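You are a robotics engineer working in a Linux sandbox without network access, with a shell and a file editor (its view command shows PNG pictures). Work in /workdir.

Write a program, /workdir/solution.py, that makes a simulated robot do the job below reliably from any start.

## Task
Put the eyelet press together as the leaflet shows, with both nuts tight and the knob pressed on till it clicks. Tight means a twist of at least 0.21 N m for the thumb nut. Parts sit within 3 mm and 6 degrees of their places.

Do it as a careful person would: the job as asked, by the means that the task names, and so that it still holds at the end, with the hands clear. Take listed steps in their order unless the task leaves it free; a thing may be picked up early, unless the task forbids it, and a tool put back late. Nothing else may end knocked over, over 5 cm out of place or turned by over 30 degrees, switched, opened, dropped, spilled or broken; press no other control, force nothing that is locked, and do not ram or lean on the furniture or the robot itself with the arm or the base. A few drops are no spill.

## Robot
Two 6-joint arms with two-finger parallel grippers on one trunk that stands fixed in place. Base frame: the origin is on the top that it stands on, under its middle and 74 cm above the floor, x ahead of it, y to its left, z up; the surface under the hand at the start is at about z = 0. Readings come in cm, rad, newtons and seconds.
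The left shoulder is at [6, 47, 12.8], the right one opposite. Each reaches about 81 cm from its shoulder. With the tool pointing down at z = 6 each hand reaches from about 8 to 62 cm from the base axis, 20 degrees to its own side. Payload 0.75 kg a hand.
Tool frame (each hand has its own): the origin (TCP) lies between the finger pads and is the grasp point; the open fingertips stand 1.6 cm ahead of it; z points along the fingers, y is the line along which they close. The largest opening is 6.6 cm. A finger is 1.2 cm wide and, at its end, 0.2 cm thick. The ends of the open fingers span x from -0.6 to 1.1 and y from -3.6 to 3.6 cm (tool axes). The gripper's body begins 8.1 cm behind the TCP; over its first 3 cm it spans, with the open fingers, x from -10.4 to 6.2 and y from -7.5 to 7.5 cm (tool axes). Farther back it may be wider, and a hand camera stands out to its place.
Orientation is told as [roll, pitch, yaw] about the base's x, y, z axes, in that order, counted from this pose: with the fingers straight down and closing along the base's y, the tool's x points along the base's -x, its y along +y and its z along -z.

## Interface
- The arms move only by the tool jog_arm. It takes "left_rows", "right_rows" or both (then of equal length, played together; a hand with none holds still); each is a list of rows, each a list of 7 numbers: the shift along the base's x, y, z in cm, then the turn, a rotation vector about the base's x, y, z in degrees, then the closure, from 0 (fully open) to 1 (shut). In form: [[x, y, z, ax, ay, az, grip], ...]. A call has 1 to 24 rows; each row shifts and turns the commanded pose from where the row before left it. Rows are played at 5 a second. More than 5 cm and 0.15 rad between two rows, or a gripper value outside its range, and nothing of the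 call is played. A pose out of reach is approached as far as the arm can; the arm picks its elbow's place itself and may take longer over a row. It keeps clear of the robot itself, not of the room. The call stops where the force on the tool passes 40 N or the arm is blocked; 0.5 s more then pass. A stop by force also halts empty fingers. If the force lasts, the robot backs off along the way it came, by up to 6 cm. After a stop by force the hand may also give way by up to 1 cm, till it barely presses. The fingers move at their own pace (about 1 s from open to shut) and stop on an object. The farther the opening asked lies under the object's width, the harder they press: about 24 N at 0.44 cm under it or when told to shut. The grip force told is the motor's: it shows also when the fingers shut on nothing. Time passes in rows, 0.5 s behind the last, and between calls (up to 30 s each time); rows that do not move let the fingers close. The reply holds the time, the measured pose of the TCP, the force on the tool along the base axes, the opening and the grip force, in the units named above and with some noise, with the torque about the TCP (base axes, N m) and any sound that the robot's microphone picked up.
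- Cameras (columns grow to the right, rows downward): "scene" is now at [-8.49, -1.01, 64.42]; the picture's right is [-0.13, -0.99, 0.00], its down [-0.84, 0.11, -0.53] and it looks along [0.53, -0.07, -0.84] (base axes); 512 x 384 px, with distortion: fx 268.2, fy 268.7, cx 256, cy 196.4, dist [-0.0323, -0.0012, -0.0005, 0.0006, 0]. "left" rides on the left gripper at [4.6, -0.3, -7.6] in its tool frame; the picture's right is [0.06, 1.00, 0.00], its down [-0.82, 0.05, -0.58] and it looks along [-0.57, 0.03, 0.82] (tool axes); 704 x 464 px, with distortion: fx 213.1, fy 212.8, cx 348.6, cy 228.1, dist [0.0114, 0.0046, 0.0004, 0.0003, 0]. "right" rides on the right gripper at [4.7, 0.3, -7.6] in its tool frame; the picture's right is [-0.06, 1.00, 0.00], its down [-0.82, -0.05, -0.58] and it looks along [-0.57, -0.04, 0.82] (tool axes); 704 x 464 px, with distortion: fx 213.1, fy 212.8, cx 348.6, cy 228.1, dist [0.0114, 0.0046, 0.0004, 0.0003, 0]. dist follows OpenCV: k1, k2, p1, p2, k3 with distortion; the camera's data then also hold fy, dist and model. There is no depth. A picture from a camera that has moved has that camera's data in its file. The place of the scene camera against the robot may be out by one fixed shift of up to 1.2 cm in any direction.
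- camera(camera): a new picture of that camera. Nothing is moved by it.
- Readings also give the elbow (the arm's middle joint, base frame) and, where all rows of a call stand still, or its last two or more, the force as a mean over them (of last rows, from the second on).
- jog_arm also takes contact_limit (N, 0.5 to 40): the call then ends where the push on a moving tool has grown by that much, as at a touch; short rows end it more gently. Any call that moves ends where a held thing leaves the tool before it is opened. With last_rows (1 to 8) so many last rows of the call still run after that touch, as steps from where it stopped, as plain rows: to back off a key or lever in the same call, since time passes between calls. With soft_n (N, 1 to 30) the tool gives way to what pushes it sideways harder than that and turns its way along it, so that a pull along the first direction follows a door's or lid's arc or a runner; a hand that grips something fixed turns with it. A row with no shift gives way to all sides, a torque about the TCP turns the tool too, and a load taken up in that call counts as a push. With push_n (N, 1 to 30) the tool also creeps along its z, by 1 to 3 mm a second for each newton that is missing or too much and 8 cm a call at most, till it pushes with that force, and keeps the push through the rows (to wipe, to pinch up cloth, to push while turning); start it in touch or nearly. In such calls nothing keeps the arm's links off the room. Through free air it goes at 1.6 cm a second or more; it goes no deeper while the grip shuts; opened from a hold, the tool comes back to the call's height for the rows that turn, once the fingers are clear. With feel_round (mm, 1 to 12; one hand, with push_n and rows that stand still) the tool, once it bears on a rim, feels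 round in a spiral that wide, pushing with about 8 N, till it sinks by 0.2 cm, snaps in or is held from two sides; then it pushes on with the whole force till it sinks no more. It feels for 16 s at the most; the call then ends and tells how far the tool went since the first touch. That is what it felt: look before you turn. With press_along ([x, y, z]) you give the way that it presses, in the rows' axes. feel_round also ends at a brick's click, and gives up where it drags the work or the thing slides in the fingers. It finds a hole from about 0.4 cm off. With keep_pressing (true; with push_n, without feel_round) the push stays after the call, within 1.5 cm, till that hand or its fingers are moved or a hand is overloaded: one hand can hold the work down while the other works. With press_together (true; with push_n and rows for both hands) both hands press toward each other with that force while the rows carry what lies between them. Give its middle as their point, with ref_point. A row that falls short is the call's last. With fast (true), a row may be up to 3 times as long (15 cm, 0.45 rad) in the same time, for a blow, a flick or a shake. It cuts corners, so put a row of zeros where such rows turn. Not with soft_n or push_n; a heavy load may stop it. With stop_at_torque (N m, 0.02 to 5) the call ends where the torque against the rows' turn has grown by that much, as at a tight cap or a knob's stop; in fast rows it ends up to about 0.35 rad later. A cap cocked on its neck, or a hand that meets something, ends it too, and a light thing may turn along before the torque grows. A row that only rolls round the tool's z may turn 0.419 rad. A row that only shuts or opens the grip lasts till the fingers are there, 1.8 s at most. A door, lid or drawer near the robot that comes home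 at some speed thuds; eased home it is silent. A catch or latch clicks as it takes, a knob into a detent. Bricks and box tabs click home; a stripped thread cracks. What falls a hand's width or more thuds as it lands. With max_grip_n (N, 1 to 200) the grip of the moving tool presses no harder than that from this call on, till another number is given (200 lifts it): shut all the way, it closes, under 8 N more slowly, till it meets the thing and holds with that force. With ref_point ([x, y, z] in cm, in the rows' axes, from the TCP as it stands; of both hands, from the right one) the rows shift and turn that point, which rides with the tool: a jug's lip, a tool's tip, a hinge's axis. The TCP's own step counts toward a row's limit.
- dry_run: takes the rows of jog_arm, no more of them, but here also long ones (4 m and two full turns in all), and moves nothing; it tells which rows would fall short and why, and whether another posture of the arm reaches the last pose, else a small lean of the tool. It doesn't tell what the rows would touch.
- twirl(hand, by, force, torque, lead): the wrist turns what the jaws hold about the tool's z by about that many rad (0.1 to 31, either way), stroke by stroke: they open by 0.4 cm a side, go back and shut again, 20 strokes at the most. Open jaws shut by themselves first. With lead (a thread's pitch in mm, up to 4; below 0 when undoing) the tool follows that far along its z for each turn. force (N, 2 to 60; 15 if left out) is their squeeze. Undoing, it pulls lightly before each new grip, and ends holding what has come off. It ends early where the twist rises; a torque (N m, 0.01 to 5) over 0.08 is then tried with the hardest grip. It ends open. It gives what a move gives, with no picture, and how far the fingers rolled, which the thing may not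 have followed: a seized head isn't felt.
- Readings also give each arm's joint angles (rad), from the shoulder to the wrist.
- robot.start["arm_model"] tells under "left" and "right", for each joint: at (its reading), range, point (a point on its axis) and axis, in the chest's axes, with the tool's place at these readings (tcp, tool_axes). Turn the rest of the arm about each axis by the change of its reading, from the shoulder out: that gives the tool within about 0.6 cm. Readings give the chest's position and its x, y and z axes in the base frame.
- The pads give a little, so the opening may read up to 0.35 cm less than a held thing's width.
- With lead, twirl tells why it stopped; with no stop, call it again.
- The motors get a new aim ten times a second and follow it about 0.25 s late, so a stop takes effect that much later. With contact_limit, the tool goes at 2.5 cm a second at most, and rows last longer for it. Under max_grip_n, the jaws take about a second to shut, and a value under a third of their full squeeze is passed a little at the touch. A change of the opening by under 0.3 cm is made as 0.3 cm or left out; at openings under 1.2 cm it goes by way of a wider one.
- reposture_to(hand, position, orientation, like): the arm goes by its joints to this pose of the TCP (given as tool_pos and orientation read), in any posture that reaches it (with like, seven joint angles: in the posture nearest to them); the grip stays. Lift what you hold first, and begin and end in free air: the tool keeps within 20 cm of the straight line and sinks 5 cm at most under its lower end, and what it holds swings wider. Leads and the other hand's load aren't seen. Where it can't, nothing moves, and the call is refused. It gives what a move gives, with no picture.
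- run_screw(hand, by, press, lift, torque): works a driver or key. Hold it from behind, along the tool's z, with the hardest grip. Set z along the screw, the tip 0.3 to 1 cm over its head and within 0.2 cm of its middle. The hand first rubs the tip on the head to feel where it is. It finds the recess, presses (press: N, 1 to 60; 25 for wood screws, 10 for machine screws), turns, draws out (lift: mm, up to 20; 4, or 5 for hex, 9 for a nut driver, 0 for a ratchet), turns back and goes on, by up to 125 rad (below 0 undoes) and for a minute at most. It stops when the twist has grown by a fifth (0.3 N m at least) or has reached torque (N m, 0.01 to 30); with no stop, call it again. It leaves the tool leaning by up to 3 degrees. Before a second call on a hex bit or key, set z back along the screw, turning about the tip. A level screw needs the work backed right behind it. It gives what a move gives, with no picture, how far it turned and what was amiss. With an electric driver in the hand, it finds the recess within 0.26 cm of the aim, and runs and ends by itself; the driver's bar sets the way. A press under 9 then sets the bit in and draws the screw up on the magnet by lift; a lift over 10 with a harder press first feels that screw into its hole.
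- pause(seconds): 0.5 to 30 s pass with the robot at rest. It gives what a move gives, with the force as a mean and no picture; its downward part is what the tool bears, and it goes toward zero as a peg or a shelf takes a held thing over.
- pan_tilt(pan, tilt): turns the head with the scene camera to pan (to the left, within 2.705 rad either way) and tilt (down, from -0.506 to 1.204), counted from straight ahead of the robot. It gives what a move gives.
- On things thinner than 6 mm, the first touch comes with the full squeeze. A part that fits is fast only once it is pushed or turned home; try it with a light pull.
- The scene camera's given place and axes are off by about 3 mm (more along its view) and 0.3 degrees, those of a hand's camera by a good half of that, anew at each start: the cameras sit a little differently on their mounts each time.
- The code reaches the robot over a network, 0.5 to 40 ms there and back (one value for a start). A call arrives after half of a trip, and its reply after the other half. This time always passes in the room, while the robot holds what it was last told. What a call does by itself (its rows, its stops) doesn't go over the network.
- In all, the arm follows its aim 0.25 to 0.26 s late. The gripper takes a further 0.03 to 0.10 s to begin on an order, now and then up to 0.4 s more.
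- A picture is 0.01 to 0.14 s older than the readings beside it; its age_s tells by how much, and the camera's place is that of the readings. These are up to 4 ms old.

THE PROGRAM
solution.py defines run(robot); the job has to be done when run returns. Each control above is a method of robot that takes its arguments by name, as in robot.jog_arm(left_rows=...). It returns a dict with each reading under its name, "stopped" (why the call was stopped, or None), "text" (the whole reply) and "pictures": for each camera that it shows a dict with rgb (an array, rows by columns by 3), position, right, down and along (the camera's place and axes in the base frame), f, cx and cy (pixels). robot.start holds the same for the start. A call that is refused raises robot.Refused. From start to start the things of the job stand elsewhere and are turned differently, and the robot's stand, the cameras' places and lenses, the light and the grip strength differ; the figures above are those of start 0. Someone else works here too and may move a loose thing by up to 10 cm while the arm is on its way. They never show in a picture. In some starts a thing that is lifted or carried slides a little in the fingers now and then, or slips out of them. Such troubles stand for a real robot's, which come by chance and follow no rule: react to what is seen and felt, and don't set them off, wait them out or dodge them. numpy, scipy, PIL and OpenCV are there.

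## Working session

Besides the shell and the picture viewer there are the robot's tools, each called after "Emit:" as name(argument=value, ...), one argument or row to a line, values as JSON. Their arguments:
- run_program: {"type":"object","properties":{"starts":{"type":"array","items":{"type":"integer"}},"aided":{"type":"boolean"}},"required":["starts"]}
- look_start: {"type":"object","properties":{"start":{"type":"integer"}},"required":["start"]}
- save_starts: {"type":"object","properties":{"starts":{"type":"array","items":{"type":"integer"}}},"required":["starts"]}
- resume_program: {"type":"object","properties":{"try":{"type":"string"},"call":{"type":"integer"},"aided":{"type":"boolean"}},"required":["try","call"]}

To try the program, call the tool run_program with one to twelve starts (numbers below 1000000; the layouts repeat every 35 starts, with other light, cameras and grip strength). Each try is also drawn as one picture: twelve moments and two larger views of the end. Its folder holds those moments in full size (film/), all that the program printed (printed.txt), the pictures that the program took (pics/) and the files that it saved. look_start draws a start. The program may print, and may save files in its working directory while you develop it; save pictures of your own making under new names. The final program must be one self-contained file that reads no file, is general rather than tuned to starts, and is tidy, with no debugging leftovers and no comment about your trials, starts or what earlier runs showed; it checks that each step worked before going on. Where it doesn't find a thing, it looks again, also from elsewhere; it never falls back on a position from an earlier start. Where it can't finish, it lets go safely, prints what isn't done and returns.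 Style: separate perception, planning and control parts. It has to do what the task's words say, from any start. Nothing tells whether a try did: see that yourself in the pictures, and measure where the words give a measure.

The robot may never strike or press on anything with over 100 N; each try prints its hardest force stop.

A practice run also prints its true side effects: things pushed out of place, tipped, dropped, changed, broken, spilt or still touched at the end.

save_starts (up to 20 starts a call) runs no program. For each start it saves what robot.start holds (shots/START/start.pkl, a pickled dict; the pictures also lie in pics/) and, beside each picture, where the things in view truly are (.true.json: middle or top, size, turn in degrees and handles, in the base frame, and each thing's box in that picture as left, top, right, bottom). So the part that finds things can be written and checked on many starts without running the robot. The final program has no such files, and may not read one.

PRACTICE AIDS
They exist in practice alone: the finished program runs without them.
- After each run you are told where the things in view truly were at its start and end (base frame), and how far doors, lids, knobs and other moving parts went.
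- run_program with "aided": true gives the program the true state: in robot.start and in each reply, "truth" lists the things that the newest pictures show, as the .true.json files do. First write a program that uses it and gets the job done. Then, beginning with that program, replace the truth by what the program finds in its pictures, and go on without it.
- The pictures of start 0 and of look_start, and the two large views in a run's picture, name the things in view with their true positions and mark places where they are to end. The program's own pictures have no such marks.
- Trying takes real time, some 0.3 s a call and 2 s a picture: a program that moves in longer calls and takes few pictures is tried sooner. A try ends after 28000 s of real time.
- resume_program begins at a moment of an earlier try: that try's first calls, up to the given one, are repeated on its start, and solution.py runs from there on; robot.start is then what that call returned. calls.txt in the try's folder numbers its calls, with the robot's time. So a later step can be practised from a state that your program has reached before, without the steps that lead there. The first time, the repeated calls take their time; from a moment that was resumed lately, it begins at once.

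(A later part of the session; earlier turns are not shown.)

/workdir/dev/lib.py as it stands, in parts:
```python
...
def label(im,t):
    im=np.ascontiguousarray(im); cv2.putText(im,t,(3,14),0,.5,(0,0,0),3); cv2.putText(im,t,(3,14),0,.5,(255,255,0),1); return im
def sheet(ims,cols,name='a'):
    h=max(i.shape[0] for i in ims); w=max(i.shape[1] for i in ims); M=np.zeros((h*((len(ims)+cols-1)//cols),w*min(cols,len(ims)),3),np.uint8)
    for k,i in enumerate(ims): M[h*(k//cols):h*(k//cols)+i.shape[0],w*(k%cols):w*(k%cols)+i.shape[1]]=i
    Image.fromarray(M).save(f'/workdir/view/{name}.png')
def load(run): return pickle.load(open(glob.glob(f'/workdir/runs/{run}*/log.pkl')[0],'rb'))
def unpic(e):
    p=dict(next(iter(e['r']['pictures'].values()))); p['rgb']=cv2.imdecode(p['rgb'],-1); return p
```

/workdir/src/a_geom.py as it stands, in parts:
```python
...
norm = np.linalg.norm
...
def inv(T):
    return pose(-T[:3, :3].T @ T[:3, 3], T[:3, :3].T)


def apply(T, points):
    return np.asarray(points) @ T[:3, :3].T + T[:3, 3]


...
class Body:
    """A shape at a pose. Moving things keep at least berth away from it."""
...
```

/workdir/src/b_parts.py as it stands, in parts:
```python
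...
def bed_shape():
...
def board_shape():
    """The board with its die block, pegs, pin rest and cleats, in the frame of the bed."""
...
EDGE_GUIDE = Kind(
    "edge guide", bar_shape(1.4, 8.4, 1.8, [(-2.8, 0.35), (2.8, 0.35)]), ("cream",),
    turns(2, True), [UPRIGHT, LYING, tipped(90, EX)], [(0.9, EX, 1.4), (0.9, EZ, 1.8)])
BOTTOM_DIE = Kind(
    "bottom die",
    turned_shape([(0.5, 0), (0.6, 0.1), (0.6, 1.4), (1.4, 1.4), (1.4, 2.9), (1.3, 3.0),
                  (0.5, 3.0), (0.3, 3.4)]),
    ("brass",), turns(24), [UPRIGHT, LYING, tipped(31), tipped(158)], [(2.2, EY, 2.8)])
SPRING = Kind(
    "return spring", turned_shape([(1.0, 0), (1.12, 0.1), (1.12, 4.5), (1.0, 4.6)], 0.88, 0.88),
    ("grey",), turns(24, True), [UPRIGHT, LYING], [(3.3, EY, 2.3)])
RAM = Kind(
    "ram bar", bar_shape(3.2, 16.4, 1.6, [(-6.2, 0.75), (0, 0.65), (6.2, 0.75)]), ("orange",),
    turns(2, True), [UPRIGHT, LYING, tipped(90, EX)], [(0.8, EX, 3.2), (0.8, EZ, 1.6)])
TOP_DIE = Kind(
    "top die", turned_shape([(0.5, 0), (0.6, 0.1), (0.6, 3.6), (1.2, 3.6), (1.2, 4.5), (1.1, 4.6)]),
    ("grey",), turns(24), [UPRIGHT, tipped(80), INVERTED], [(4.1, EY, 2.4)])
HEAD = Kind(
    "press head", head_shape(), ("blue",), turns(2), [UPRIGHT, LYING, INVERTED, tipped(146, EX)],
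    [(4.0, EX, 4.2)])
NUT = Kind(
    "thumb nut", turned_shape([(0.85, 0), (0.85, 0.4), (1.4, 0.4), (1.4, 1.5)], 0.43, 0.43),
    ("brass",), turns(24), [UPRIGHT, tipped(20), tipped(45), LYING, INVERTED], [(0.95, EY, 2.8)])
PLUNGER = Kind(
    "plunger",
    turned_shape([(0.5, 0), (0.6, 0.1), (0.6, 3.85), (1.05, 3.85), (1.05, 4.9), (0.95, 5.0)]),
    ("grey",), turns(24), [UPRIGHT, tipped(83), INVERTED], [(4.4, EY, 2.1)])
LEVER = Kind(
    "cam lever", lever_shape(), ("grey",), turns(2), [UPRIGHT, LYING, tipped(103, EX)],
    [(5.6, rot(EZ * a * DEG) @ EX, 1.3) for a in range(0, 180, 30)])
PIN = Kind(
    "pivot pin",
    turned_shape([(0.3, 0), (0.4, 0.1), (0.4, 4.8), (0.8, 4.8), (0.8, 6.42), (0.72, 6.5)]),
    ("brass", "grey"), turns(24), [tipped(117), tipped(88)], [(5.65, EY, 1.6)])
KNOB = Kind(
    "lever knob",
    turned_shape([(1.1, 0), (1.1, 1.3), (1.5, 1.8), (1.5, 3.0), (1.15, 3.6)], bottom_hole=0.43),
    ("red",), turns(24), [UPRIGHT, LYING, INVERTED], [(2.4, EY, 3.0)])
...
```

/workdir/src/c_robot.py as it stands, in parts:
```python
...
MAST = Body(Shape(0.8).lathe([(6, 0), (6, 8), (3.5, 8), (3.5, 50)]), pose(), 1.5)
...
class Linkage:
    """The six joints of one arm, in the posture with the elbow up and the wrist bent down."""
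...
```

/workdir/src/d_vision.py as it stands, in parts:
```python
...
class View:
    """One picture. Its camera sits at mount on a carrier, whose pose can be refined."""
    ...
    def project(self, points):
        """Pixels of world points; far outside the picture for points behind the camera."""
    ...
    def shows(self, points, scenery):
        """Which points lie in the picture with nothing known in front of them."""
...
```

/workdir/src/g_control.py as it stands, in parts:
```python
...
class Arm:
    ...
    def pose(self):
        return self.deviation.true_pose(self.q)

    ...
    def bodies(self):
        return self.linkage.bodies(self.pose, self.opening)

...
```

View /workdir/view/a.png

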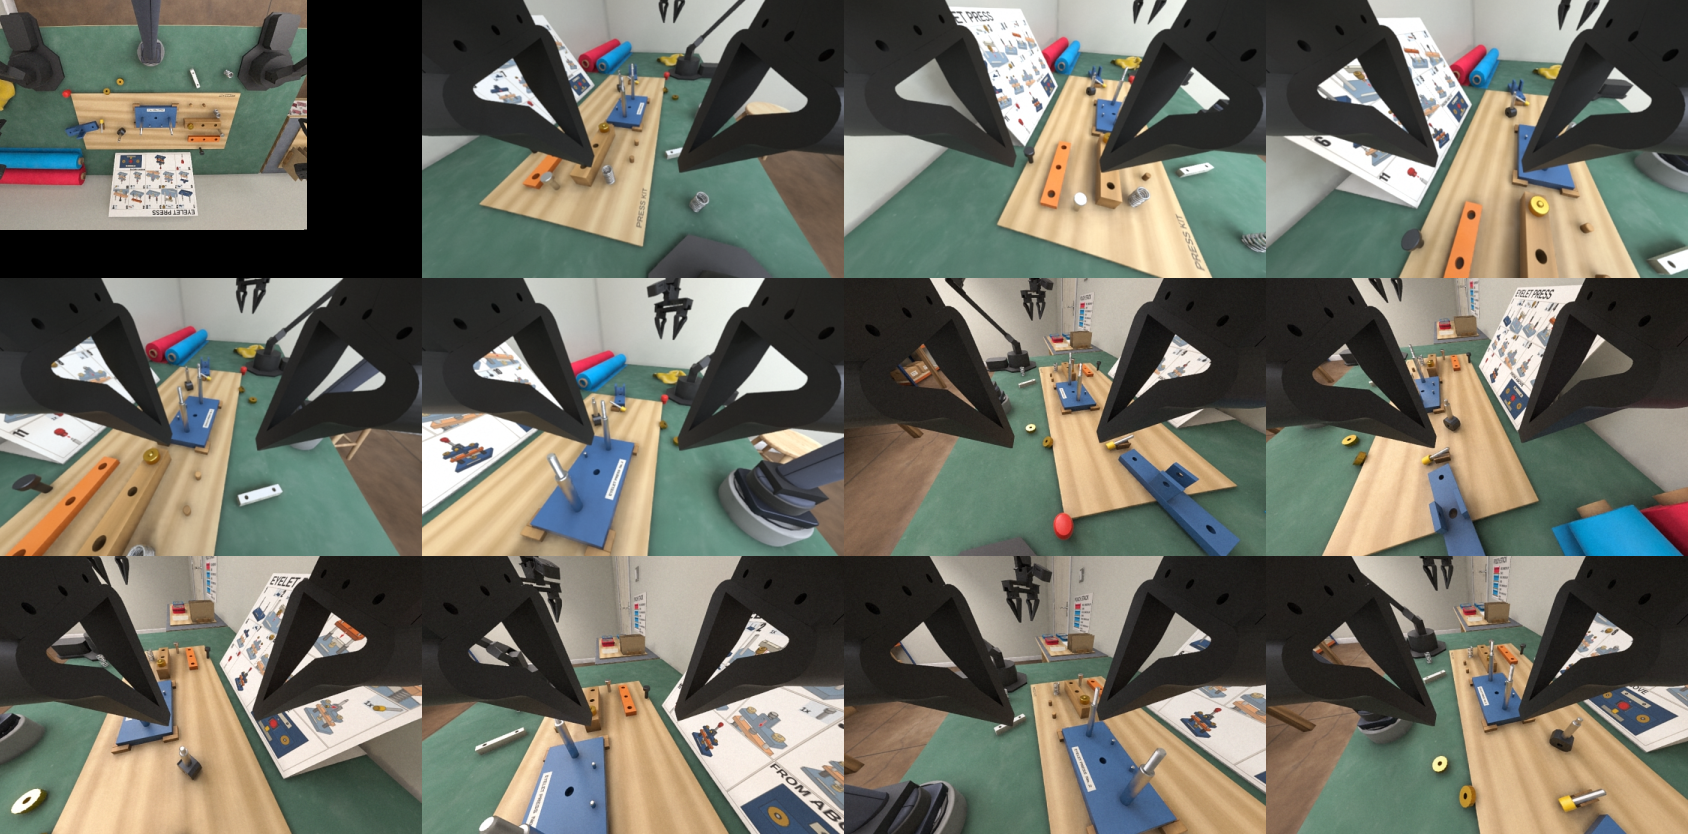

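Emit:
run_program(
  starts=[1,2,4,7,12,13,18,26,31,33,34,24],
  aided=true,
)

```text
start 1: the program ran to its end; ended at 29 s after 30 calls; force stops 0; side effects: none; picture: runs/016_start1/film.png
truly, at the start (base frame, cm): bottom die middle [32.0, 8.0, 5.2], turned -90.0 degrees; edge guide middle [16.2, 27.4, 1.5], turned 123.0 degrees; return spring middle [12.5, 10.1, 2.3], turned 159.0 degrees; return spring middle [29.3, 33.2, 1.1], turned 179.0 degrees; ram bar middle [38.0, 27.3, 1.7], turned 99.0 degrees; top die middle [45.1, 14.5, 3.2], turned 84.0 degrees; press head middle [40.5, -43.2, 4.0], turned 175.0 degrees; plunger middle [49.4, 14.6, 3.4], turned 22.0 degrees; cam lever middle [43.8, 5.8, 5.5], turned -107.0 degrees; pivot pin middle [33.6, -34.0, 3.1], turned -92.0 degrees; thumb nut middle [6.1, -20.0, 0.8], turned -120.0 degrees; thumb nut middle [25.1, -32.7, 1.7], turned 6.0 degrees; lever knob middle [13.3, -34.4, 1.8], turned 30.0 degrees; packing card middle [57.5, 69.8, 6.4], turned 0.0 degrees; packing card middle [57.5, 73.4, 6.4], turned 0.0 degrees; packing card middle [57.5, 77.0, 6.4], turned 0.0 degrees
truly, at the end (base frame, cm): bottom die middle [32.0, 8.0, 5.2], turned -90.0 degrees; edge guide middle [16.2, 27.4, 1.5], turned 123.0 degrees; return spring middle [12.5, 10.1, 2.3], turned 159.0 degrees; return spring middle [29.3, 33.2, 1.1], turned 179.0 degrees; ram bar middle [38.0, 27.3, 1.7], turned 99.0 degrees; top die middle [45.1, 14.5, 3.2], turned 84.0 degrees; press head middle [40.5, -43.2, 4.0], turned 175.0 degrees; plunger middle [49.4, 14.6, 3.4], turned 22.0 degrees; cam lever middle [43.8, 5.8, 5.5], turned -107.0 degrees; pivot pin middle [33.6, -34.0, 3.1], turned -92.0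 degrees; thumb nut middle [6.1, -20.0, 0.8], turned -120.0 degrees; thumb nut middle [25.1, -32.7, 1.7], turned 6.0 degrees; lever knob middle [13.3, -34.4, 1.8], turned 30.0 degrees; lining middle [12.9, -80.6, 1.5], its own corners [[9.1, -83.6, 0.1], [4.1, -76.9, 0.1], [9.1, -76.7, 2.8], [21.1, -88.1, 0.1]], 31% lying open
0.8741483618704933 [29.34 -7.55  1.47] -0.00792693461495115
real 47 s, in calls 46 s, 30 calls

start 2: the program ran to its end; ended at 31 s after 30 calls; force stops 0; side effects: none; picture: runs/016_start2/film.png
truly, at the start (base frame, cm): bottom die middle [32.0, 18.0, 5.2], turned -90.0 degrees; edge guide middle [16.5, 31.3, 1.6], turned -166.0 degrees; return spring middle [24.9, 22.8, 3.2], turned 69.0 degrees; return spring middle [17.6, 18.7, 3.2], turned 66.0 degrees; ram bar middle [36.7, 35.9, 1.7], turned 6.0 degrees; top die middle [49.3, 25.0, 3.2], turned 95.0 degrees; press head middle [42.3, -28.7, 4.0], turned 103.0 degrees; plunger middle [35.5, 26.5, 3.4], turned 38.0 degrees; cam lever middle [40.7, -1.0, 5.5], turned 74.0 degrees; pivot pin middle [33.6, -24.0, 3.1], turned -92.0 degrees; thumb nut middle [25.6, -11.4, 1.7], turned 77.0 degrees; thumb nut middle [18.8, -0.4, 1.7], turned 49.0 degrees; lever knob middle [7.9, -25.1, 1.5], turned 78.0 degrees; press bed middle [29.0, 2.0, 8.3], turned -90.0 degrees; press kit board middle [34.0, 2.0, 2.5], turned -90.0 degrees; press leaflet middle [62.1, 3.4, 13.3], turned -89.0 degrees
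truly, at the end (base frame, cm): bottom die middle [32.0, 18.0, 5.2], turned -90.0 degrees; edge guide middle [16.5, 31.3, 1.6], turned -166.0 degrees; return spring middle [24.9, 22.8, 3.2], turned 69.0 degrees; return spring middle [17.6, 18.7, 3.2], turned 66.0 degrees; ram bar middle [36.7, 35.9, 1.7], turned 6.0 degrees; top die middle [49.3, 25.0, 3.2], turned 95.0 degrees; press head middle [42.3, -28.7, 4.0], turned 103.0 degrees; plunger middle [35.5, 26.5, 3.4], turned 38.0 degrees; cam lever middle [40.7, -1.0, 5.5], turned 74.0 degrees; pivot pin middle [33.6, -24.0, 3.1], turned -92.0 degrees; thumb nut middle [25.6, -11.4, 1.7], turned 77.0 degrees; thumb nut middle [18.8, -0.4, 1.7], turned 49.0 degrees; lever knob middle [7.9, -25.1, 1.5], turned 78.0 degrees; lining middle [12.9, -70.6, 1.5], its own corners [[9.1, -73.6, 0.1], [4.1, -66.9, 0.1], [9.1, -66.7, 2.8], [21.1, -78.1, 0.1]], 31% lying open; roll of pouch cloth middle [55.4, -70.0, 4.2], turned -180.0 degrees
0.875722012560012 [28.22  2.02  1.02] -0.0044202092796732225
real 47 s, in calls 46 s, 30 calls

start 4: the program ran to its end; ended at 29 s after 30 calls; force stops 0; side effects: none; picture: runs/016_start4/film.png
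truly, at the start (base frame, cm): bottom die middle [27.0, 13.0, 5.2], turned -90.0 degrees; edge guide middle [15.4, 31.0, 1.8], turned 61.0 degrees; return spring middle [22.0, 14.2, 3.2], turned -136.0 degrees; return spring middle [9.5, 14.3, 2.3], turned 109.0 degrees; ram bar middle [31.2, 31.6, 1.7], turned 176.0 degrees; top die middle [39.2, 25.2, 3.2], turned -109.0 degrees; press head middle [43.9, -33.0, 4.0], turned -41.0 degrees; plunger middle [48.3, 21.3, 0.9], turned -91.0 degrees; cam lever middle [44.4, -14.3, 5.5], turned -6.0 degrees; pivot pin middle [28.6, -29.0, 3.1], turned -92.0 degrees; thumb nut middle [2.1, -16.7, 0.8], turned 92.0 degrees; thumb nut middle [14.0, -9.4, 1.7], turned 30.0 degrees; lever knob middle [14.4, -31.8, 2.7], turned 47.0 degrees; packing card middle [52.5, 74.8, 6.4], turned 0.0 degrees; packing card middle [52.5, 78.4, 6.4], turned 0.0 degrees; packing card middle [52.5, 82.0, 6.4], turned 0.0 degrees
truly, at the end (base frame, cm): bottom die middle [27.0, 13.0, 5.2], turned -90.0 degrees; edge guide middle [15.4, 31.0, 1.8], turned 61.0 degrees; return spring middle [22.0, 14.2, 3.2], turned -136.0 degrees; return spring middle [9.5, 14.3, 2.3], turned 109.0 degrees; ram bar middle [31.2, 31.6, 1.7], turned 176.0 degrees; top die middle [39.2, 25.2, 3.2], turned -109.0 degrees; press head middle [43.9, -33.0, 4.0], turned -41.0 degrees; plunger middle [48.3, 21.3, 0.9], turned -91.0 degrees; cam lever middle [44.4, -14.3, 5.5], turned -6.0 degrees; pivot pin middle [28.6, -29.0, 3.1], turned -92.0 degrees; thumb nut middle [2.1, -16.7, 0.8], turned 92.0 degrees; thumb nut middle [14.0, -9.4, 1.7], turned 30.0 degrees; lever knob middle [14.4, -31.8, 2.7], turned 47.0 degrees; lining middle [7.9, -75.6, 1.5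], its own corners [[4.1, -78.6, 0.1], [-0.9, -71.9, 0.1], [4.2, -71.7, 2.8], [16.1, -83.1, 0.1]], 31% lying open; roll of pouch cloth middle [50.4, -75.0, 4.2], turned -180.0 degrees; packing card middle [52.5, 74.8, 6.4], turned 0.0 degrees
0.8653523678102324 [23.41 -2.56  1.01] 0.0014379235417002975
real 43 s, in calls 42 s, 30 calls

start 7: the program ran to its end; ended at 30 s after 30 calls; force stops 0; side effects: none; picture: runs/016_start7/film.png
truly, at the start (base frame, cm): bottom die middle [32.0, 13.0, 5.2], turned -90.0 degrees; edge guide middle [22.9, 33.1, 1.8], turned 88.0 degrees; return spring middle [9.9, 21.0, 2.3], turned 98.0 degrees; return spring middle [5.2, 26.2, 2.3], turned 49.0 degrees; ram bar middle [42.4, 32.8, 1.7], turned 110.0 degrees; top die middle [37.6, 22.0, 3.2], turned -170.0 degrees; press head middle [45.0, -35.6, 4.0], turned -178.0 degrees; plunger middle [51.2, 23.6, 2.5], turned 37.0 degrees; cam lever middle [38.0, -13.2, 5.5], turned 129.0 degrees; pivot pin middle [33.6, -29.0, 3.1], turned -92.0 degrees; thumb nut middle [14.3, -21.0, 0.8], turned 173.0 degrees; thumb nut middle [16.0, -12.0, 1.3], turned -81.0 degrees; lever knob middle [4.0, -33.0, 1.8], turned -90.0 degrees; press bed middle [29.0, -3.0, 8.3], turned -90.0 degrees; press kit board middle [34.0, -3.0, 2.5], turned -90.0 degrees; press leaflet middle [62.5, -3.0, 13.3], turned -90.0 degrees
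truly, at the end (base frame, cm): bottom die middle [32.0, 13.0, 5.2], turned -90.0 degrees; edge guide middle [22.9, 33.1, 1.8], turned 88.0 degrees; return spring middle [9.9, 21.0, 2.3], turned 98.0 degrees; return spring middle [5.2, 26.2, 2.3], turned 49.0 degrees; ram bar middle [42.4, 32.8, 1.7], turned 110.0 degrees; top die middle [37.6, 22.0, 3.2], turned -170.0 degrees; press head middle [45.0, -35.6, 4.0], turned -178.0 degrees; plunger middle [51.2, 23.6, 2.5], turned 37.0 degrees; cam lever middle [38.0, -13.2, 5.5], turned 129.0 degrees; pivot pin middle [33.6, -29.0, 3.1], turned -92.0 degrees; thumb nut middle [14.3, -21.0, 0.8], turned 173.0 degrees; thumb nut middle [16.0, -12.0, 1.3], turned -81.0 degrees; lever knob middle [4.0, -33.0, 1.8], turned -90.0 degrees; lining middle [12.9, -75.6, 1.5], its own corners [[9.1, -78.6, 0.1], [4.1, -71.9, 0.1], [9.1, -71.7, 2.8], [21.1, -83.1, 0.1]], 31% lying open
0.8701166442537877 [28.39 -2.6   0.69] -0.00428239076618526
real 50 s, in calls 48 s, 30 calls

start 12: the program ran to its end; ended at 31 s after 30 calls; force stops 0; side effects: none; picture: runs/016_start12/film.png
truly, at the start (base frame, cm): bottom die middle [32.0, 18.0, 5.2], turned -90.0 degrees; edge guide middle [25.8, 33.8, 1.8], turned -176.0 degrees; return spring middle [27.4, 29.1, 3.2], turned -156.0 degrees; return spring middle [19.9, 28.4, 3.2], turned -170.0 degrees; ram bar middle [35.6, 40.2, 1.7], turned -14.0 degrees; top die middle [46.9, 34.9, 3.2], turned 100.0 degrees; press head middle [48.0, -28.5, 4.0], turned 53.0 degrees; plunger middle [35.7, 24.6, 3.4], turned 85.0 degrees; cam lever middle [45.3, -10.7, 5.5], turned 93.0 degrees; pivot pin middle [33.6, -24.0, 3.1], turned -92.0 degrees;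 thumb nut middle [28.3, -15.8, 1.7], turned -88.0 degrees; thumb nut middle [16.5, -4.4, 1.0], turned -95.0 degrees; lever knob middle [8.2, -28.3, 1.8], turned 88.0 degrees; press bed middle [29.0, 2.0, 8.3], turned -90.0 degrees; press kit board middle [34.0, 2.0, 2.5], turned -90.0 degrees; press leaflet middle [62.7, 2.0, 13.3], turned -91.0 degrees
truly, at the end (base frame, cm): bottom die middle [32.0, 18.0, 5.2], turned -90.0 degrees; edge guide middle [25.8, 33.8, 1.8], turned -176.0 degrees; return spring middle [27.4, 29.1, 3.2], turned -156.0 degrees; return spring middle [19.9, 28.4, 3.2], turned -170.0 degrees; ram bar middle [35.6, 40.2, 1.7], turned -14.0 degrees; top die middle [46.9, 34.9, 3.2], turned 100.0 degrees; press head middle [48.0, -28.5, 4.0], turned 53.0 degrees; plunger middle [35.7, 24.6, 3.4], turned 85.0 degrees; cam lever middle [45.3, -10.7, 5.5], turned 93.0 degrees; pivot pin middle [33.6, -24.0, 3.1], turned -92.0 degrees; thumb nut middle [28.3, -15.8, 1.7], turned -88.0 degrees; thumb nut middle [16.5, -4.4, 1.0], turned -95.0 degrees; lever knob middle [8.2, -28.3, 1.8], turned 88.0 degrees; lining middle [12.9, -70.6, 1.5], its own corners [[9.1, -73.6, 0.1], [4.1, -66.9, 0.1], [9.1, -66.7, 2.8], [21.1, -78.1, 0.1]], 31% lying open
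0.8586979704223476 [29.44  1.6   1.18] -0.0045710242313525195
real 49 s, in calls 47 s, 30 calls

start 13: the program ran to its end; ended at 29 s after 30 calls; force stops 0; side effects: none; picture: runs/016_start13/film.png
truly, at the start (base frame, cm): bottom die middle [32.0, 8.0, 5.2], turned -90.0 degrees; edge guide middle [12.9, 14.1, 0.9], turned 106.0 degrees; return spring middle [26.2, 19.5, 3.2], turned -154.0 degrees; return spring middle [27.2, 24.0, 3.2], turned -72.0 degrees; ram bar middle [42.5, 17.0, 1.7], turned -90.0 degrees; top die middle [47.5, 16.5, 3.2], turned 56.0 degrees; press head middle [41.2, -44.3, 4.0], turned 51.0 degrees; plunger middle [34.6, 22.7, 3.5], turned -179.0 degrees; cam lever middle [32.2, -21.6, 5.5], turned 22.0 degrees; pivot pin middle [33.6, -34.0, 3.1], turned -92.0 degrees; thumb nut middle [22.1, -31.8, 1.7], turned 162.0 degrees; thumb nut middle [13.8, -26.1, 0.8], turned -55.0 degrees; lever knob middle [22.3, -44.8, 2.7], turned 98.0 degrees; packing card middle [57.5, 69.8, 6.4], turned 0.0 degrees; packing card middle [57.5, 73.4, 6.4], turned 0.0 degrees; packing card middle [57.5, 77.0, 6.4], turned 0.0 degrees
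truly, at the end (base frame, cm): bottom die middle [32.0, 8.0, 5.2], turned -90.0 degrees; edge guide middle [12.9, 14.1, 0.9], turned 106.0 degrees; return spring middle [26.2, 19.5, 3.2], turned -154.0 degrees; return spring middle [27.2, 24.0, 3.2], turned -72.0 degrees; ram bar middle [42.5, 17.0, 1.7], turned -90.0 degrees; top die middle [47.5, 16.5, 3.2], turned 56.0 degrees; press head middle [41.2, -44.3, 4.0], turned 51.0 degrees; plunger middle [34.6, 22.7, 3.5], turned -179.0 degrees; cam lever middle [32.2, -21.6, 5.5], turned 22.0 degrees; pivot pin middle [33.6, -34.0, 3.1], turned -92.0 degrees; thumb nut middle [22.1, -31.8, 1.7], turned 162.0 degrees; thumb nut middle [13.8, -26.1, 0.8], turned -55.0 degrees; lever knob middle [22.3, -44.8, 2.7], turned 98.0 degrees; lining middle [12.9, -80.6, 1.5], its own corners [[9.1, -83.6, 0.1], [4.1, -76.9, 0.1], [9.2, -76.7, 2.8], [21.1, -88.1, 0.1]], 31% lying open
0.8396044258704478 [29.54 -8.52  1.31] -0.002879950300127478
real 43 s, in calls 41 s, 30 calls

start 18: the program ran to its end; ended at 30 s after 30 calls; force stops 0; side effects: none; picture: runs/016_start18/film.png
truly, at the start (base frame, cm): bottom die middle [32.0, 18.0, 5.2], turned -90.0 degrees; edge guide middle [1.7, 27.7, 0.9], turned -114.0 degrees; return spring middle [22.2, 30.1, 3.2], turned -150.0 degrees; return spring middle [11.2, 23.8, 2.3], turned -146.0 degrees; ram bar middle [48.1, 33.4, 1.7], turned -98.0 degrees; top die middle [41.7, 26.0, 3.2], turned 173.0 degrees; press head middle [46.0, -29.0, 4.0], turned -104.0 degrees; plunger middle [34.6, 29.0, 3.5], turned 100.0 degrees; cam lever middle [44.1, -4.0, 5.5], turned 81.0 degrees; pivot pin middle [33.6, -24.0, 3.1], turned -92.0 degrees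; thumb nut middle [17.9, -0.1, 1.7], turned 124.0 degrees; thumb nut middle [16.9, -5.2, 1.3], turned -89.0 degrees; lever knob middle [19.6, -32.6, 2.7], turned -137.0 degrees; press bed middle [29.0, 2.0, 8.3], turned -90.0 degrees; press kit board middle [34.0, 2.0, 2.5], turned -90.0 degrees; press leaflet middle [62.0, 1.0, 13.3], turned -90.0 degrees
truly, at the end (base frame, cm): bottom die middle [32.0, 18.0, 5.2], turned -90.0 degrees; edge guide middle [1.7, 27.7, 0.9], turned -114.0 degrees; return spring middle [22.2, 30.1, 3.2], turned -150.0 degrees; return spring middle [11.2, 23.8, 2.3], turned -146.0 degrees; ram bar middle [48.1, 33.4, 1.7], turned -98.0 degrees; top die middle [41.7, 26.0, 3.2], turned 173.0 degrees; press head middle [46.0, -29.0, 4.0], turned -104.0 degrees; plunger middle [34.6, 29.0, 3.5], turned 100.0 degrees; cam lever middle [44.1, -4.0, 5.5], turned 81.0 degrees; pivot pin middle [33.6, -24.0, 3.1], turned -92.0 degrees; thumb nut middle [17.9, -0.1, 1.7], turned 124.0 degrees; thumb nut middle [16.9, -5.2, 1.3], turned -89.0 degrees; lever knob middle [19.6, -32.6, 2.7], turned -137.0 degrees; lining middle [12.9, -70.6, 1.5], its own corners [[9.1, -73.6, 0.1], [4.1, -66.9, 0.1], [9.2, -66.7, 2.8], [21.1, -78.1, 0.1]], 31% lying open
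0.8723721988770531 [29.69  1.69  0.52] 0.0068093489884997515
real 48 s, in calls 46 s, 30 calls

start 26: the program ran to its end; ended at 33 s after 30 calls; force stops 0; side effects: none; picture: runs/016_start26/film.png
truly, at the start (base frame, cm): bottom die middle [22.0, 18.0, 5.2], turned -90.0 degrees; edge guide middle [5.6, 23.9, 1.4], turned 122.0 degrees; return spring middle [13.8, 35.5, 3.2], turned -81.0 degrees; return spring middle [11.7, 28.8, 3.2], turned -113.0 degrees; ram bar middle [25.7, 35.4, 1.7], turned 174.0 degrees; top die middle [37.4, 25.6, 3.2], turned -169.0 degrees; press head middle [26.1, -35.4, 4.0], turned -90.0 degrees; plunger middle [29.3, 25.6, 3.4], turned 89.0 degrees; cam lever middle [25.0, -18.2, 5.5], turned 26.0 degrees; pivot pin middle [23.6, -24.0, 3.1], turned -92.0 degrees; thumb nut middle [7.8, -6.3, 1.7], turned 80.0 degrees; thumb nut middle [8.3, -16.4, 1.7], turned 89.0 degrees; lever knob middle [-1.5, -27.5, 1.5], turned -94.0 degrees; press bed middle [19.0, 2.0, 8.3], turned -90.0 degrees; press kit board middle [24.0, 2.0, 2.5], turned -90.0 degrees; press leaflet middle [52.5, 2.0, 13.3], turned -90.0 degrees
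truly, at the end (base frame, cm): bottom die middle [22.0, 18.0, 5.2], turned -90.0 degrees; edge guide middle [5.6, 23.9, 1.4], turned 122.0 degrees; return spring middle [13.8, 35.5, 3.2], turned -81.0 degrees; return spring middle [11.7, 28.8, 3.2], turned -113.0 degrees; ram bar middle [25.7, 35.4, 1.7], turned 174.0 degrees; top die middle [37.4, 25.6, 3.2], turned -169.0 degrees; press head middle [26.1, -35.4, 4.0], turned -90.0 degrees; plunger middle [29.3, 25.6, 3.4], turned 89.0 degrees; cam lever middle [25.0, -18.2, 5.5], turned 26.0 degrees; pivot pin middle [23.6, -24.0, 3.1], turned -92.0 degrees; thumb nut middle [7.8, -6.3, 1.7], turned 80.0 degrees; thumb nut middle [8.3, -16.4, 1.7], turned 89.0 degrees; lever knob middle [-1.5, -27.5, 1.5], turned -94.0 degrees; lining middle [2.9, -70.6, 1.5], its own corners [[-0.9, -73.6, 0.1], [-5.9, -67.0, 0.1], [-0.8, -66.7, 2.8], [11.1, -78.1, 0.1]], 31% lying open; roll of pouch cloth middle [45.4, -70.0, 4.2], turned -180.0 degrees; packing card middle [47.5, 79.8, 6.4], turned 0.0 degrees
0.8939984261637399 [18.78  1.84  1.46] 0.003846493791692712
real 48 s, in calls 46 s, 30 calls

start 31: the program ran to its end; ended at 33 s after 30 calls; force stops 0; side effects: none; picture: runs/016_start31/film.png
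truly, at the start (base frame, cm): bottom die middle [22.0, 18.0, 5.2], turned -90.0 degrees; edge guide middle [2.4, 19.6, 0.9], turned -12.0 degrees; return spring middle [14.2, 31.7, 3.2], turned -56.0 degrees; return spring middle [-0.3, 32.5, 2.3], turned 72.0 degrees; ram bar middle [35.6, 33.5, 1.7], turned -164.0 degrees; top die middle [32.5, 25.2, 3.2], turned -156.0 degrees; press head middle [27.1, -34.9, 4.0], turned -85.0 degrees; plunger middle [24.1, 39.3, 3.4], turned 12.0 degrees; cam lever middle [35.1, -9.1, 5.5], turned 22.0 degrees; pivot pin middle [23.6, -24.0, 3.1], turned -92.0 degrees; thumb nut middle [5.9, -4.3, 1.3], turned -84.0 degrees; thumb nut middle [16.0, -19.5, 1.7], turned -161.0 degrees; lever knob middle [11.5, -25.5, 2.7], turned 160.0 degrees; press bed middle [19.0, 2.0, 8.3], turned -90.0 degrees; press kit board middle [24.0, 2.0, 2.5], turned -90.0 degrees; press leaflet middle [52.6, 3.7, 13.3], turned -92.0 degrees
truly, at the end (base frame, cm): bottom die middle [22.0, 18.0, 5.2], turned -90.0 degrees; edge guide middle [2.4, 19.6, 0.9], turned -12.0 degrees; return spring middle [14.2, 31.7, 3.2], turned -56.0 degrees; return spring middle [-0.3, 32.5, 2.3], turned 72.0 degrees; ram bar middle [35.6, 33.5, 1.7], turned -164.0 degrees; top die middle [32.5, 25.2, 3.2], turned -156.0 degrees; press head middle [27.1, -34.9, 4.0], turned -85.0 degrees; plunger middle [24.1, 39.3, 3.4], turned 12.0 degrees; cam lever middle [35.1, -9.1, 5.5], turned 22.0 degrees; pivot pin middle [23.6, -24.0, 3.1], turned -92.0 degrees; thumb nut middle [5.9, -4.3, 1.3], turned -84.0 degrees; thumb nut middle [16.0, -19.5, 1.7], turned -161.0 degrees; lever knob middle [11.5, -25.5, 2.7], turned 160.0 degrees; lining middle [2.9, -70.6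, 1.5], its own corners [[-0.9, -73.6, 0.1], [-5.9, -67.0, 0.1], [-0.8, -66.7, 2.8], [11.1, -78.1, 0.1]], 31% lying open; roll of pouch cloth middle [45.4, -70.0, 4.2], turned -180.0 degrees; packing card middle [47.5, 79.8, 6.4], turned 0.0 degrees
0.9030631536517444 [17.71  2.08  1.24] -0.0005460450439696976
real 45 s, in calls 44 s, 30 calls

start 33: the program ran to its end; ended at 30 s after 30 calls; force stops 0; side effects: none; picture: runs/016_start33/film.png
truly, at the start (base frame, cm): bottom die middle [32.0, 18.0, 5.2], turned -90.0 degrees; edge guide middle [24.0, 27.7, 1.8], turned -22.0 degrees; return spring middle [21.5, 20.9, 3.2], turned 30.0 degrees; return spring middle [9.2, 28.2, 2.3], turned -157.0 degrees; ram bar middle [44.4, 32.3, 1.7], turned 127.0 degrees; top die middle [32.0, 24.0, 3.8], turned -90.0 degrees; press head middle [48.1, -28.0, 4.0], turned 21.0 degrees; plunger middle [35.4, 39.6, 3.4], turned 12.0 degrees; cam lever middle [39.7, -5.7, 5.5], turned 85.0 degrees; pivot pin middle [33.6, -24.0, 3.1], turned -92.0 degrees; thumb nut middle [16.6, -21.5, 1.1], turned -94.0 degrees; thumb nut middle [16.8, -9.1, 1.2], turned -144.0 degrees; lever knob middle [7.7, -28.2, 1.8], turned -68.0 degrees; press bed middle [29.0, 2.0, 8.3], turned -90.0 degrees; press kit board middle [34.0, 2.0, 2.5], turned -90.0 degrees; press leaflet middle [61.9, 4.2, 13.3], turned -90.0 degrees
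truly, at the end (base frame, cm): bottom die middle [32.0, 18.0, 5.2], turned -90.0 degrees; edge guide middle [24.0, 27.7, 1.8], turned -22.0 degrees; return spring middle [21.5, 20.9, 3.2], turned 30.0 degrees; return spring middle [9.2, 28.2, 2.3], turned -157.0 degrees; ram bar middle [44.4, 32.3, 1.7], turned 127.0 degrees; top die middle [32.0, 24.0, 3.8], turned -90.0 degrees; press head middle [48.1, -28.0, 4.0], turned 21.0 degrees; plunger middle [35.4, 39.6, 3.4], turned 12.0 degrees; cam lever middle [39.7, -5.7, 5.5], turned 85.0 degrees; pivot pin middle [33.6, -24.0, 3.1], turned -92.0 degrees; thumb nut middle [16.6, -21.5, 1.1], turned -94.0 degrees; thumb nut middle [16.8, -9.1, 1.2], turned -144.0 degrees; lever knob middle [7.7, -28.2, 1.8], turned -68.0 degrees; lining middle [12.9, -70.6, 1.5], its own corners [[9.1, -73.6, 0.1], [4.1, -66.9, 0.1], [9.2, -66.7, 2.8], [21.1, -78.1, 0.1]], 31% lying open
0.8296694729366582 [29.06  1.27  1.1 ] -0.0007056307228867436
real 49 s, in calls 48 s, 30 calls

start 34: the program ran to its end; ended at 29 s after 30 calls; force stops 0; side effects: none; picture: runs/016_start34/film.png
truly, at the start (base frame, cm): bottom die middle [32.0, 8.0, 5.2], turned -90.0 degrees; edge guide middle [15.9, 30.3, 0.7], turned 65.0 degrees; return spring middle [27.4, 12.4, 3.2], turned 105.0 degrees; return spring middle [18.4, 19.6, 3.2], turned -116.0 degrees; ram bar middle [49.6, 16.1, 1.7], turned -2.0 degrees; top die middle [37.6, 28.3, 3.2], turned -160.0 degrees; press head middle [41.5, -39.7, 4.0], turned 0.0 degrees; plunger middle [34.6, 18.4, 3.5], turned 28.0 degrees; cam lever middle [45.2, 2.5, 5.5], turned -81.0 degrees; pivot pin middle [33.6, -34.0, 3.1], turned -92.0 degrees; thumb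 nut middle [22.7, -20.9, 1.7], turned 66.0 degrees; thumb nut middle [17.9, -27.2, 1.7], turned 17.0 degrees; lever knob middle [21.3, -44.8, 2.7], turned 166.0 degrees; packing card middle [57.5, 69.8, 6.4], turned 0.0 degrees; packing card middle [57.5, 73.4, 6.4], turned 0.0 degrees; packing card middle [57.5, 77.0, 6.4], turned 0.0 degrees
truly, at the end (base frame, cm): bottom die middle [32.0, 8.0, 5.2], turned -90.0 degrees; edge guide middle [15.9, 30.3, 0.7], turned 65.0 degrees; return spring middle [27.4, 12.4, 3.2], turned 105.0 degrees; return spring middle [18.4, 19.6, 3.2], turned -116.0 degrees; ram bar middle [49.6, 16.1, 1.7], turned -2.0 degrees; top die middle [37.6, 28.3, 3.2], turned -160.0 degrees; press head middle [41.5, -39.7, 4.0], turned 0.0 degrees; plunger middle [34.6, 18.4, 3.5], turned 28.0 degrees; cam lever middle [45.2, 2.5, 5.5], turned -81.0 degrees; pivot pin middle [33.6, -34.0, 3.1], turned -92.0 degrees; thumb nut middle [22.7, -20.9, 1.7], turned 66.0 degrees; thumb nut middle [17.9, -27.2, 1.7], turned 17.0 degrees; lever knob middle [21.3, -44.8, 2.7], turned 166.0 degrees; lining middle [12.9, -80.6, 1.5], its own corners [[9.1, -83.6, 0.1], [4.1, -76.9, 0.1], [9.2, -76.7, 2.8], [21.1, -88.1, 0.1]], 31% lying open
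0.8491460175231625 [30.05 -8.24  0.61] 0.0022244003314610735
real 44 s, in calls 43 s, 30 calls

start 24: the program ran to its end; ended at 31 s after 30 calls; force stops 0; side effects: none; picture: runs/016_start24/film.png
truly, at the start (base frame, cm): bottom die middle [32.0, 18.0, 5.2], turned -90.0 degrees; edge guide middle [21.3, 20.9, 1.8], turned -151.0 degrees; return spring middle [15.0, 36.4, 1.1], turned -76.0 degrees; return spring middle [17.8, 30.3, 3.2], turned 51.0 degrees; ram bar middle [40.0, 28.5, 1.7], turned 101.0 degrees; top die middle [29.6, 30.3, 3.8], turned -164.0 degrees; press head middle [38.3, -32.2, 4.0], turned 24.0 degrees; plunger middle [33.4, 40.6, 2.5], turned 104.0 degrees; cam lever middle [44.5, -6.9, 5.5], turned -163.0 degrees; pivot pin middle [33.6, -24.0, 3.1], turned -92.0 degrees; thumb nut middle [18.6, -16.1, 1.7], turned -40.0 degrees; thumb nut middle [19.9, -3.7, 1.7], turned 146.0 degrees; lever knob middle [17.7, -28.2, 2.7], turned 89.0 degrees; press bed middle [29.0, 2.0, 8.3], turned -90.0 degrees; press kit board middle [34.0, 2.0, 2.5], turned -90.0 degrees; press leaflet middle [62.5, 4.2, 13.3], turned -89.0 degrees
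truly, at the end (base frame, cm): bottom die middle [32.0, 18.0, 5.2], turned -90.0 degrees; edge guide middle [21.3, 20.9, 1.8], turned -151.0 degrees; return spring middle [15.0, 36.4, 1.1], turned -76.0 degrees; return spring middle [17.8, 30.3, 3.2], turned 51.0 degrees; ram bar middle [40.0, 28.5, 1.7], turned 101.0 degrees; top die middle [29.6, 30.3, 3.8], turned -164.0 degrees; press head middle [38.3, -32.2, 4.0], turned 24.0 degrees; plunger middle [33.4, 40.6, 2.5], turned 104.0 degrees; cam lever middle [44.5, -6.9, 5.5], turned -163.0 degrees; pivot pin middle [33.6, -24.0, 3.1], turned -92.0 degrees; thumb nut middle [18.6, -16.1, 1.7], turned -40.0 degrees; thumb nut middle [19.9, -3.7, 1.7], turned 146.0 degrees; lever knob middle [17.7, -28.2, 2.7], turned 89.0 degrees; lining middle [12.9, -70.6, 1.5], its own corners [[9.1, -73.6, 0.1], [4.1, -66.9, 0.1], [9.2, -66.7, 2.8], [21.1, -78.1, 0.1]], 31% lying open
0.8733862330540514 [29.15  2.47  1.23] 0.008479477563339393
real 48 s, in calls 46 s, 30 calls
```

```bash
cd /workdir && cat >> dev/lib.py <<'E'
KINDS={k.name:k for k in (EDGE_GUIDE,BOTTOM_DIE,SPRING,RAM,TOP_DIE,HEAD,NUT,PLUNGER,LEVER,PIN,KNOB)}
LK=[Linkage(1),Linkage(-1)]
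def survey_set(d):
    log=pickle.load(open(d+'/log.pkl','rb')); s=int(d.split('start')[1]); views=[]
    for e in log:
        if e['call']=='camera': last=e
        if e.get('tag')=='bed': B=e['pose']; sc=unpic(last)
        if e.get('tag')=='view':
            i=int(e['arm']=='right'); bod=[LK[k].bodies(*e['arms'][k]) for k in (0,1)]
            v=View(unpic(last),e['pose'],e['mount'],bod[i][:2]+bod[i][4:]+bod[1-i]+[MAST]); v.name=e['arm']; views.append(v)
    th=json.load(open(f'/workdir/shots/{s%35}/pics/000_scene.true.json'))['things']; bd=[t for t in th if t['name']=='bottom die'][0]['centre']; W=B@inv(pose([bd[0]-3,bd[1]-16,.9]))
    truth=[(KINDS[t['name']],apply(W,t['centre']),t['tilt'],t['yaw']) for t in th if t['name'] in KINDS]
    return s,B,sc,views,truth
SURVEYS=sorted(glob.glob('/workdir/runs/01[56]_*'))
E
cat > dev/t14.py <<'E'
exec(open('/workdir/dev/lib.py').read())
ims=[]
for d in SURVEYS:
    s,B,sc,views,truth=survey_set(d); fx=[Body(bed_shape(),B),Body(board_shape(),B)]
    for k,c,t,y in truth:
        vs=[v for v in views if v.shows(c+np.array([[0,0,2],[1.5,0,2],[-1.5,0,2],[0,1.5,2],[0,-1.5,2]]),[]).all()] or views
        v=min(vs,key=lambda v:norm(v.eye-c)+(8 if norm((v.eye-c)[:2])<8 else 0)); u=v.project(c)
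        im=cv2.resize(cv2.getRectSubPix(v.rgb,(60,56),(float(u[0]),float(u[1]))),None,fx=2,fy=2,interpolation=cv2.INTER_CUBIC)[::-1,::-1]
        ims.append(label(im,str(s)) if k is BOTTOM_DIE else im)
sheet(ims,13)
E
python3 dev/t14.py
```

```text
(no output)
```

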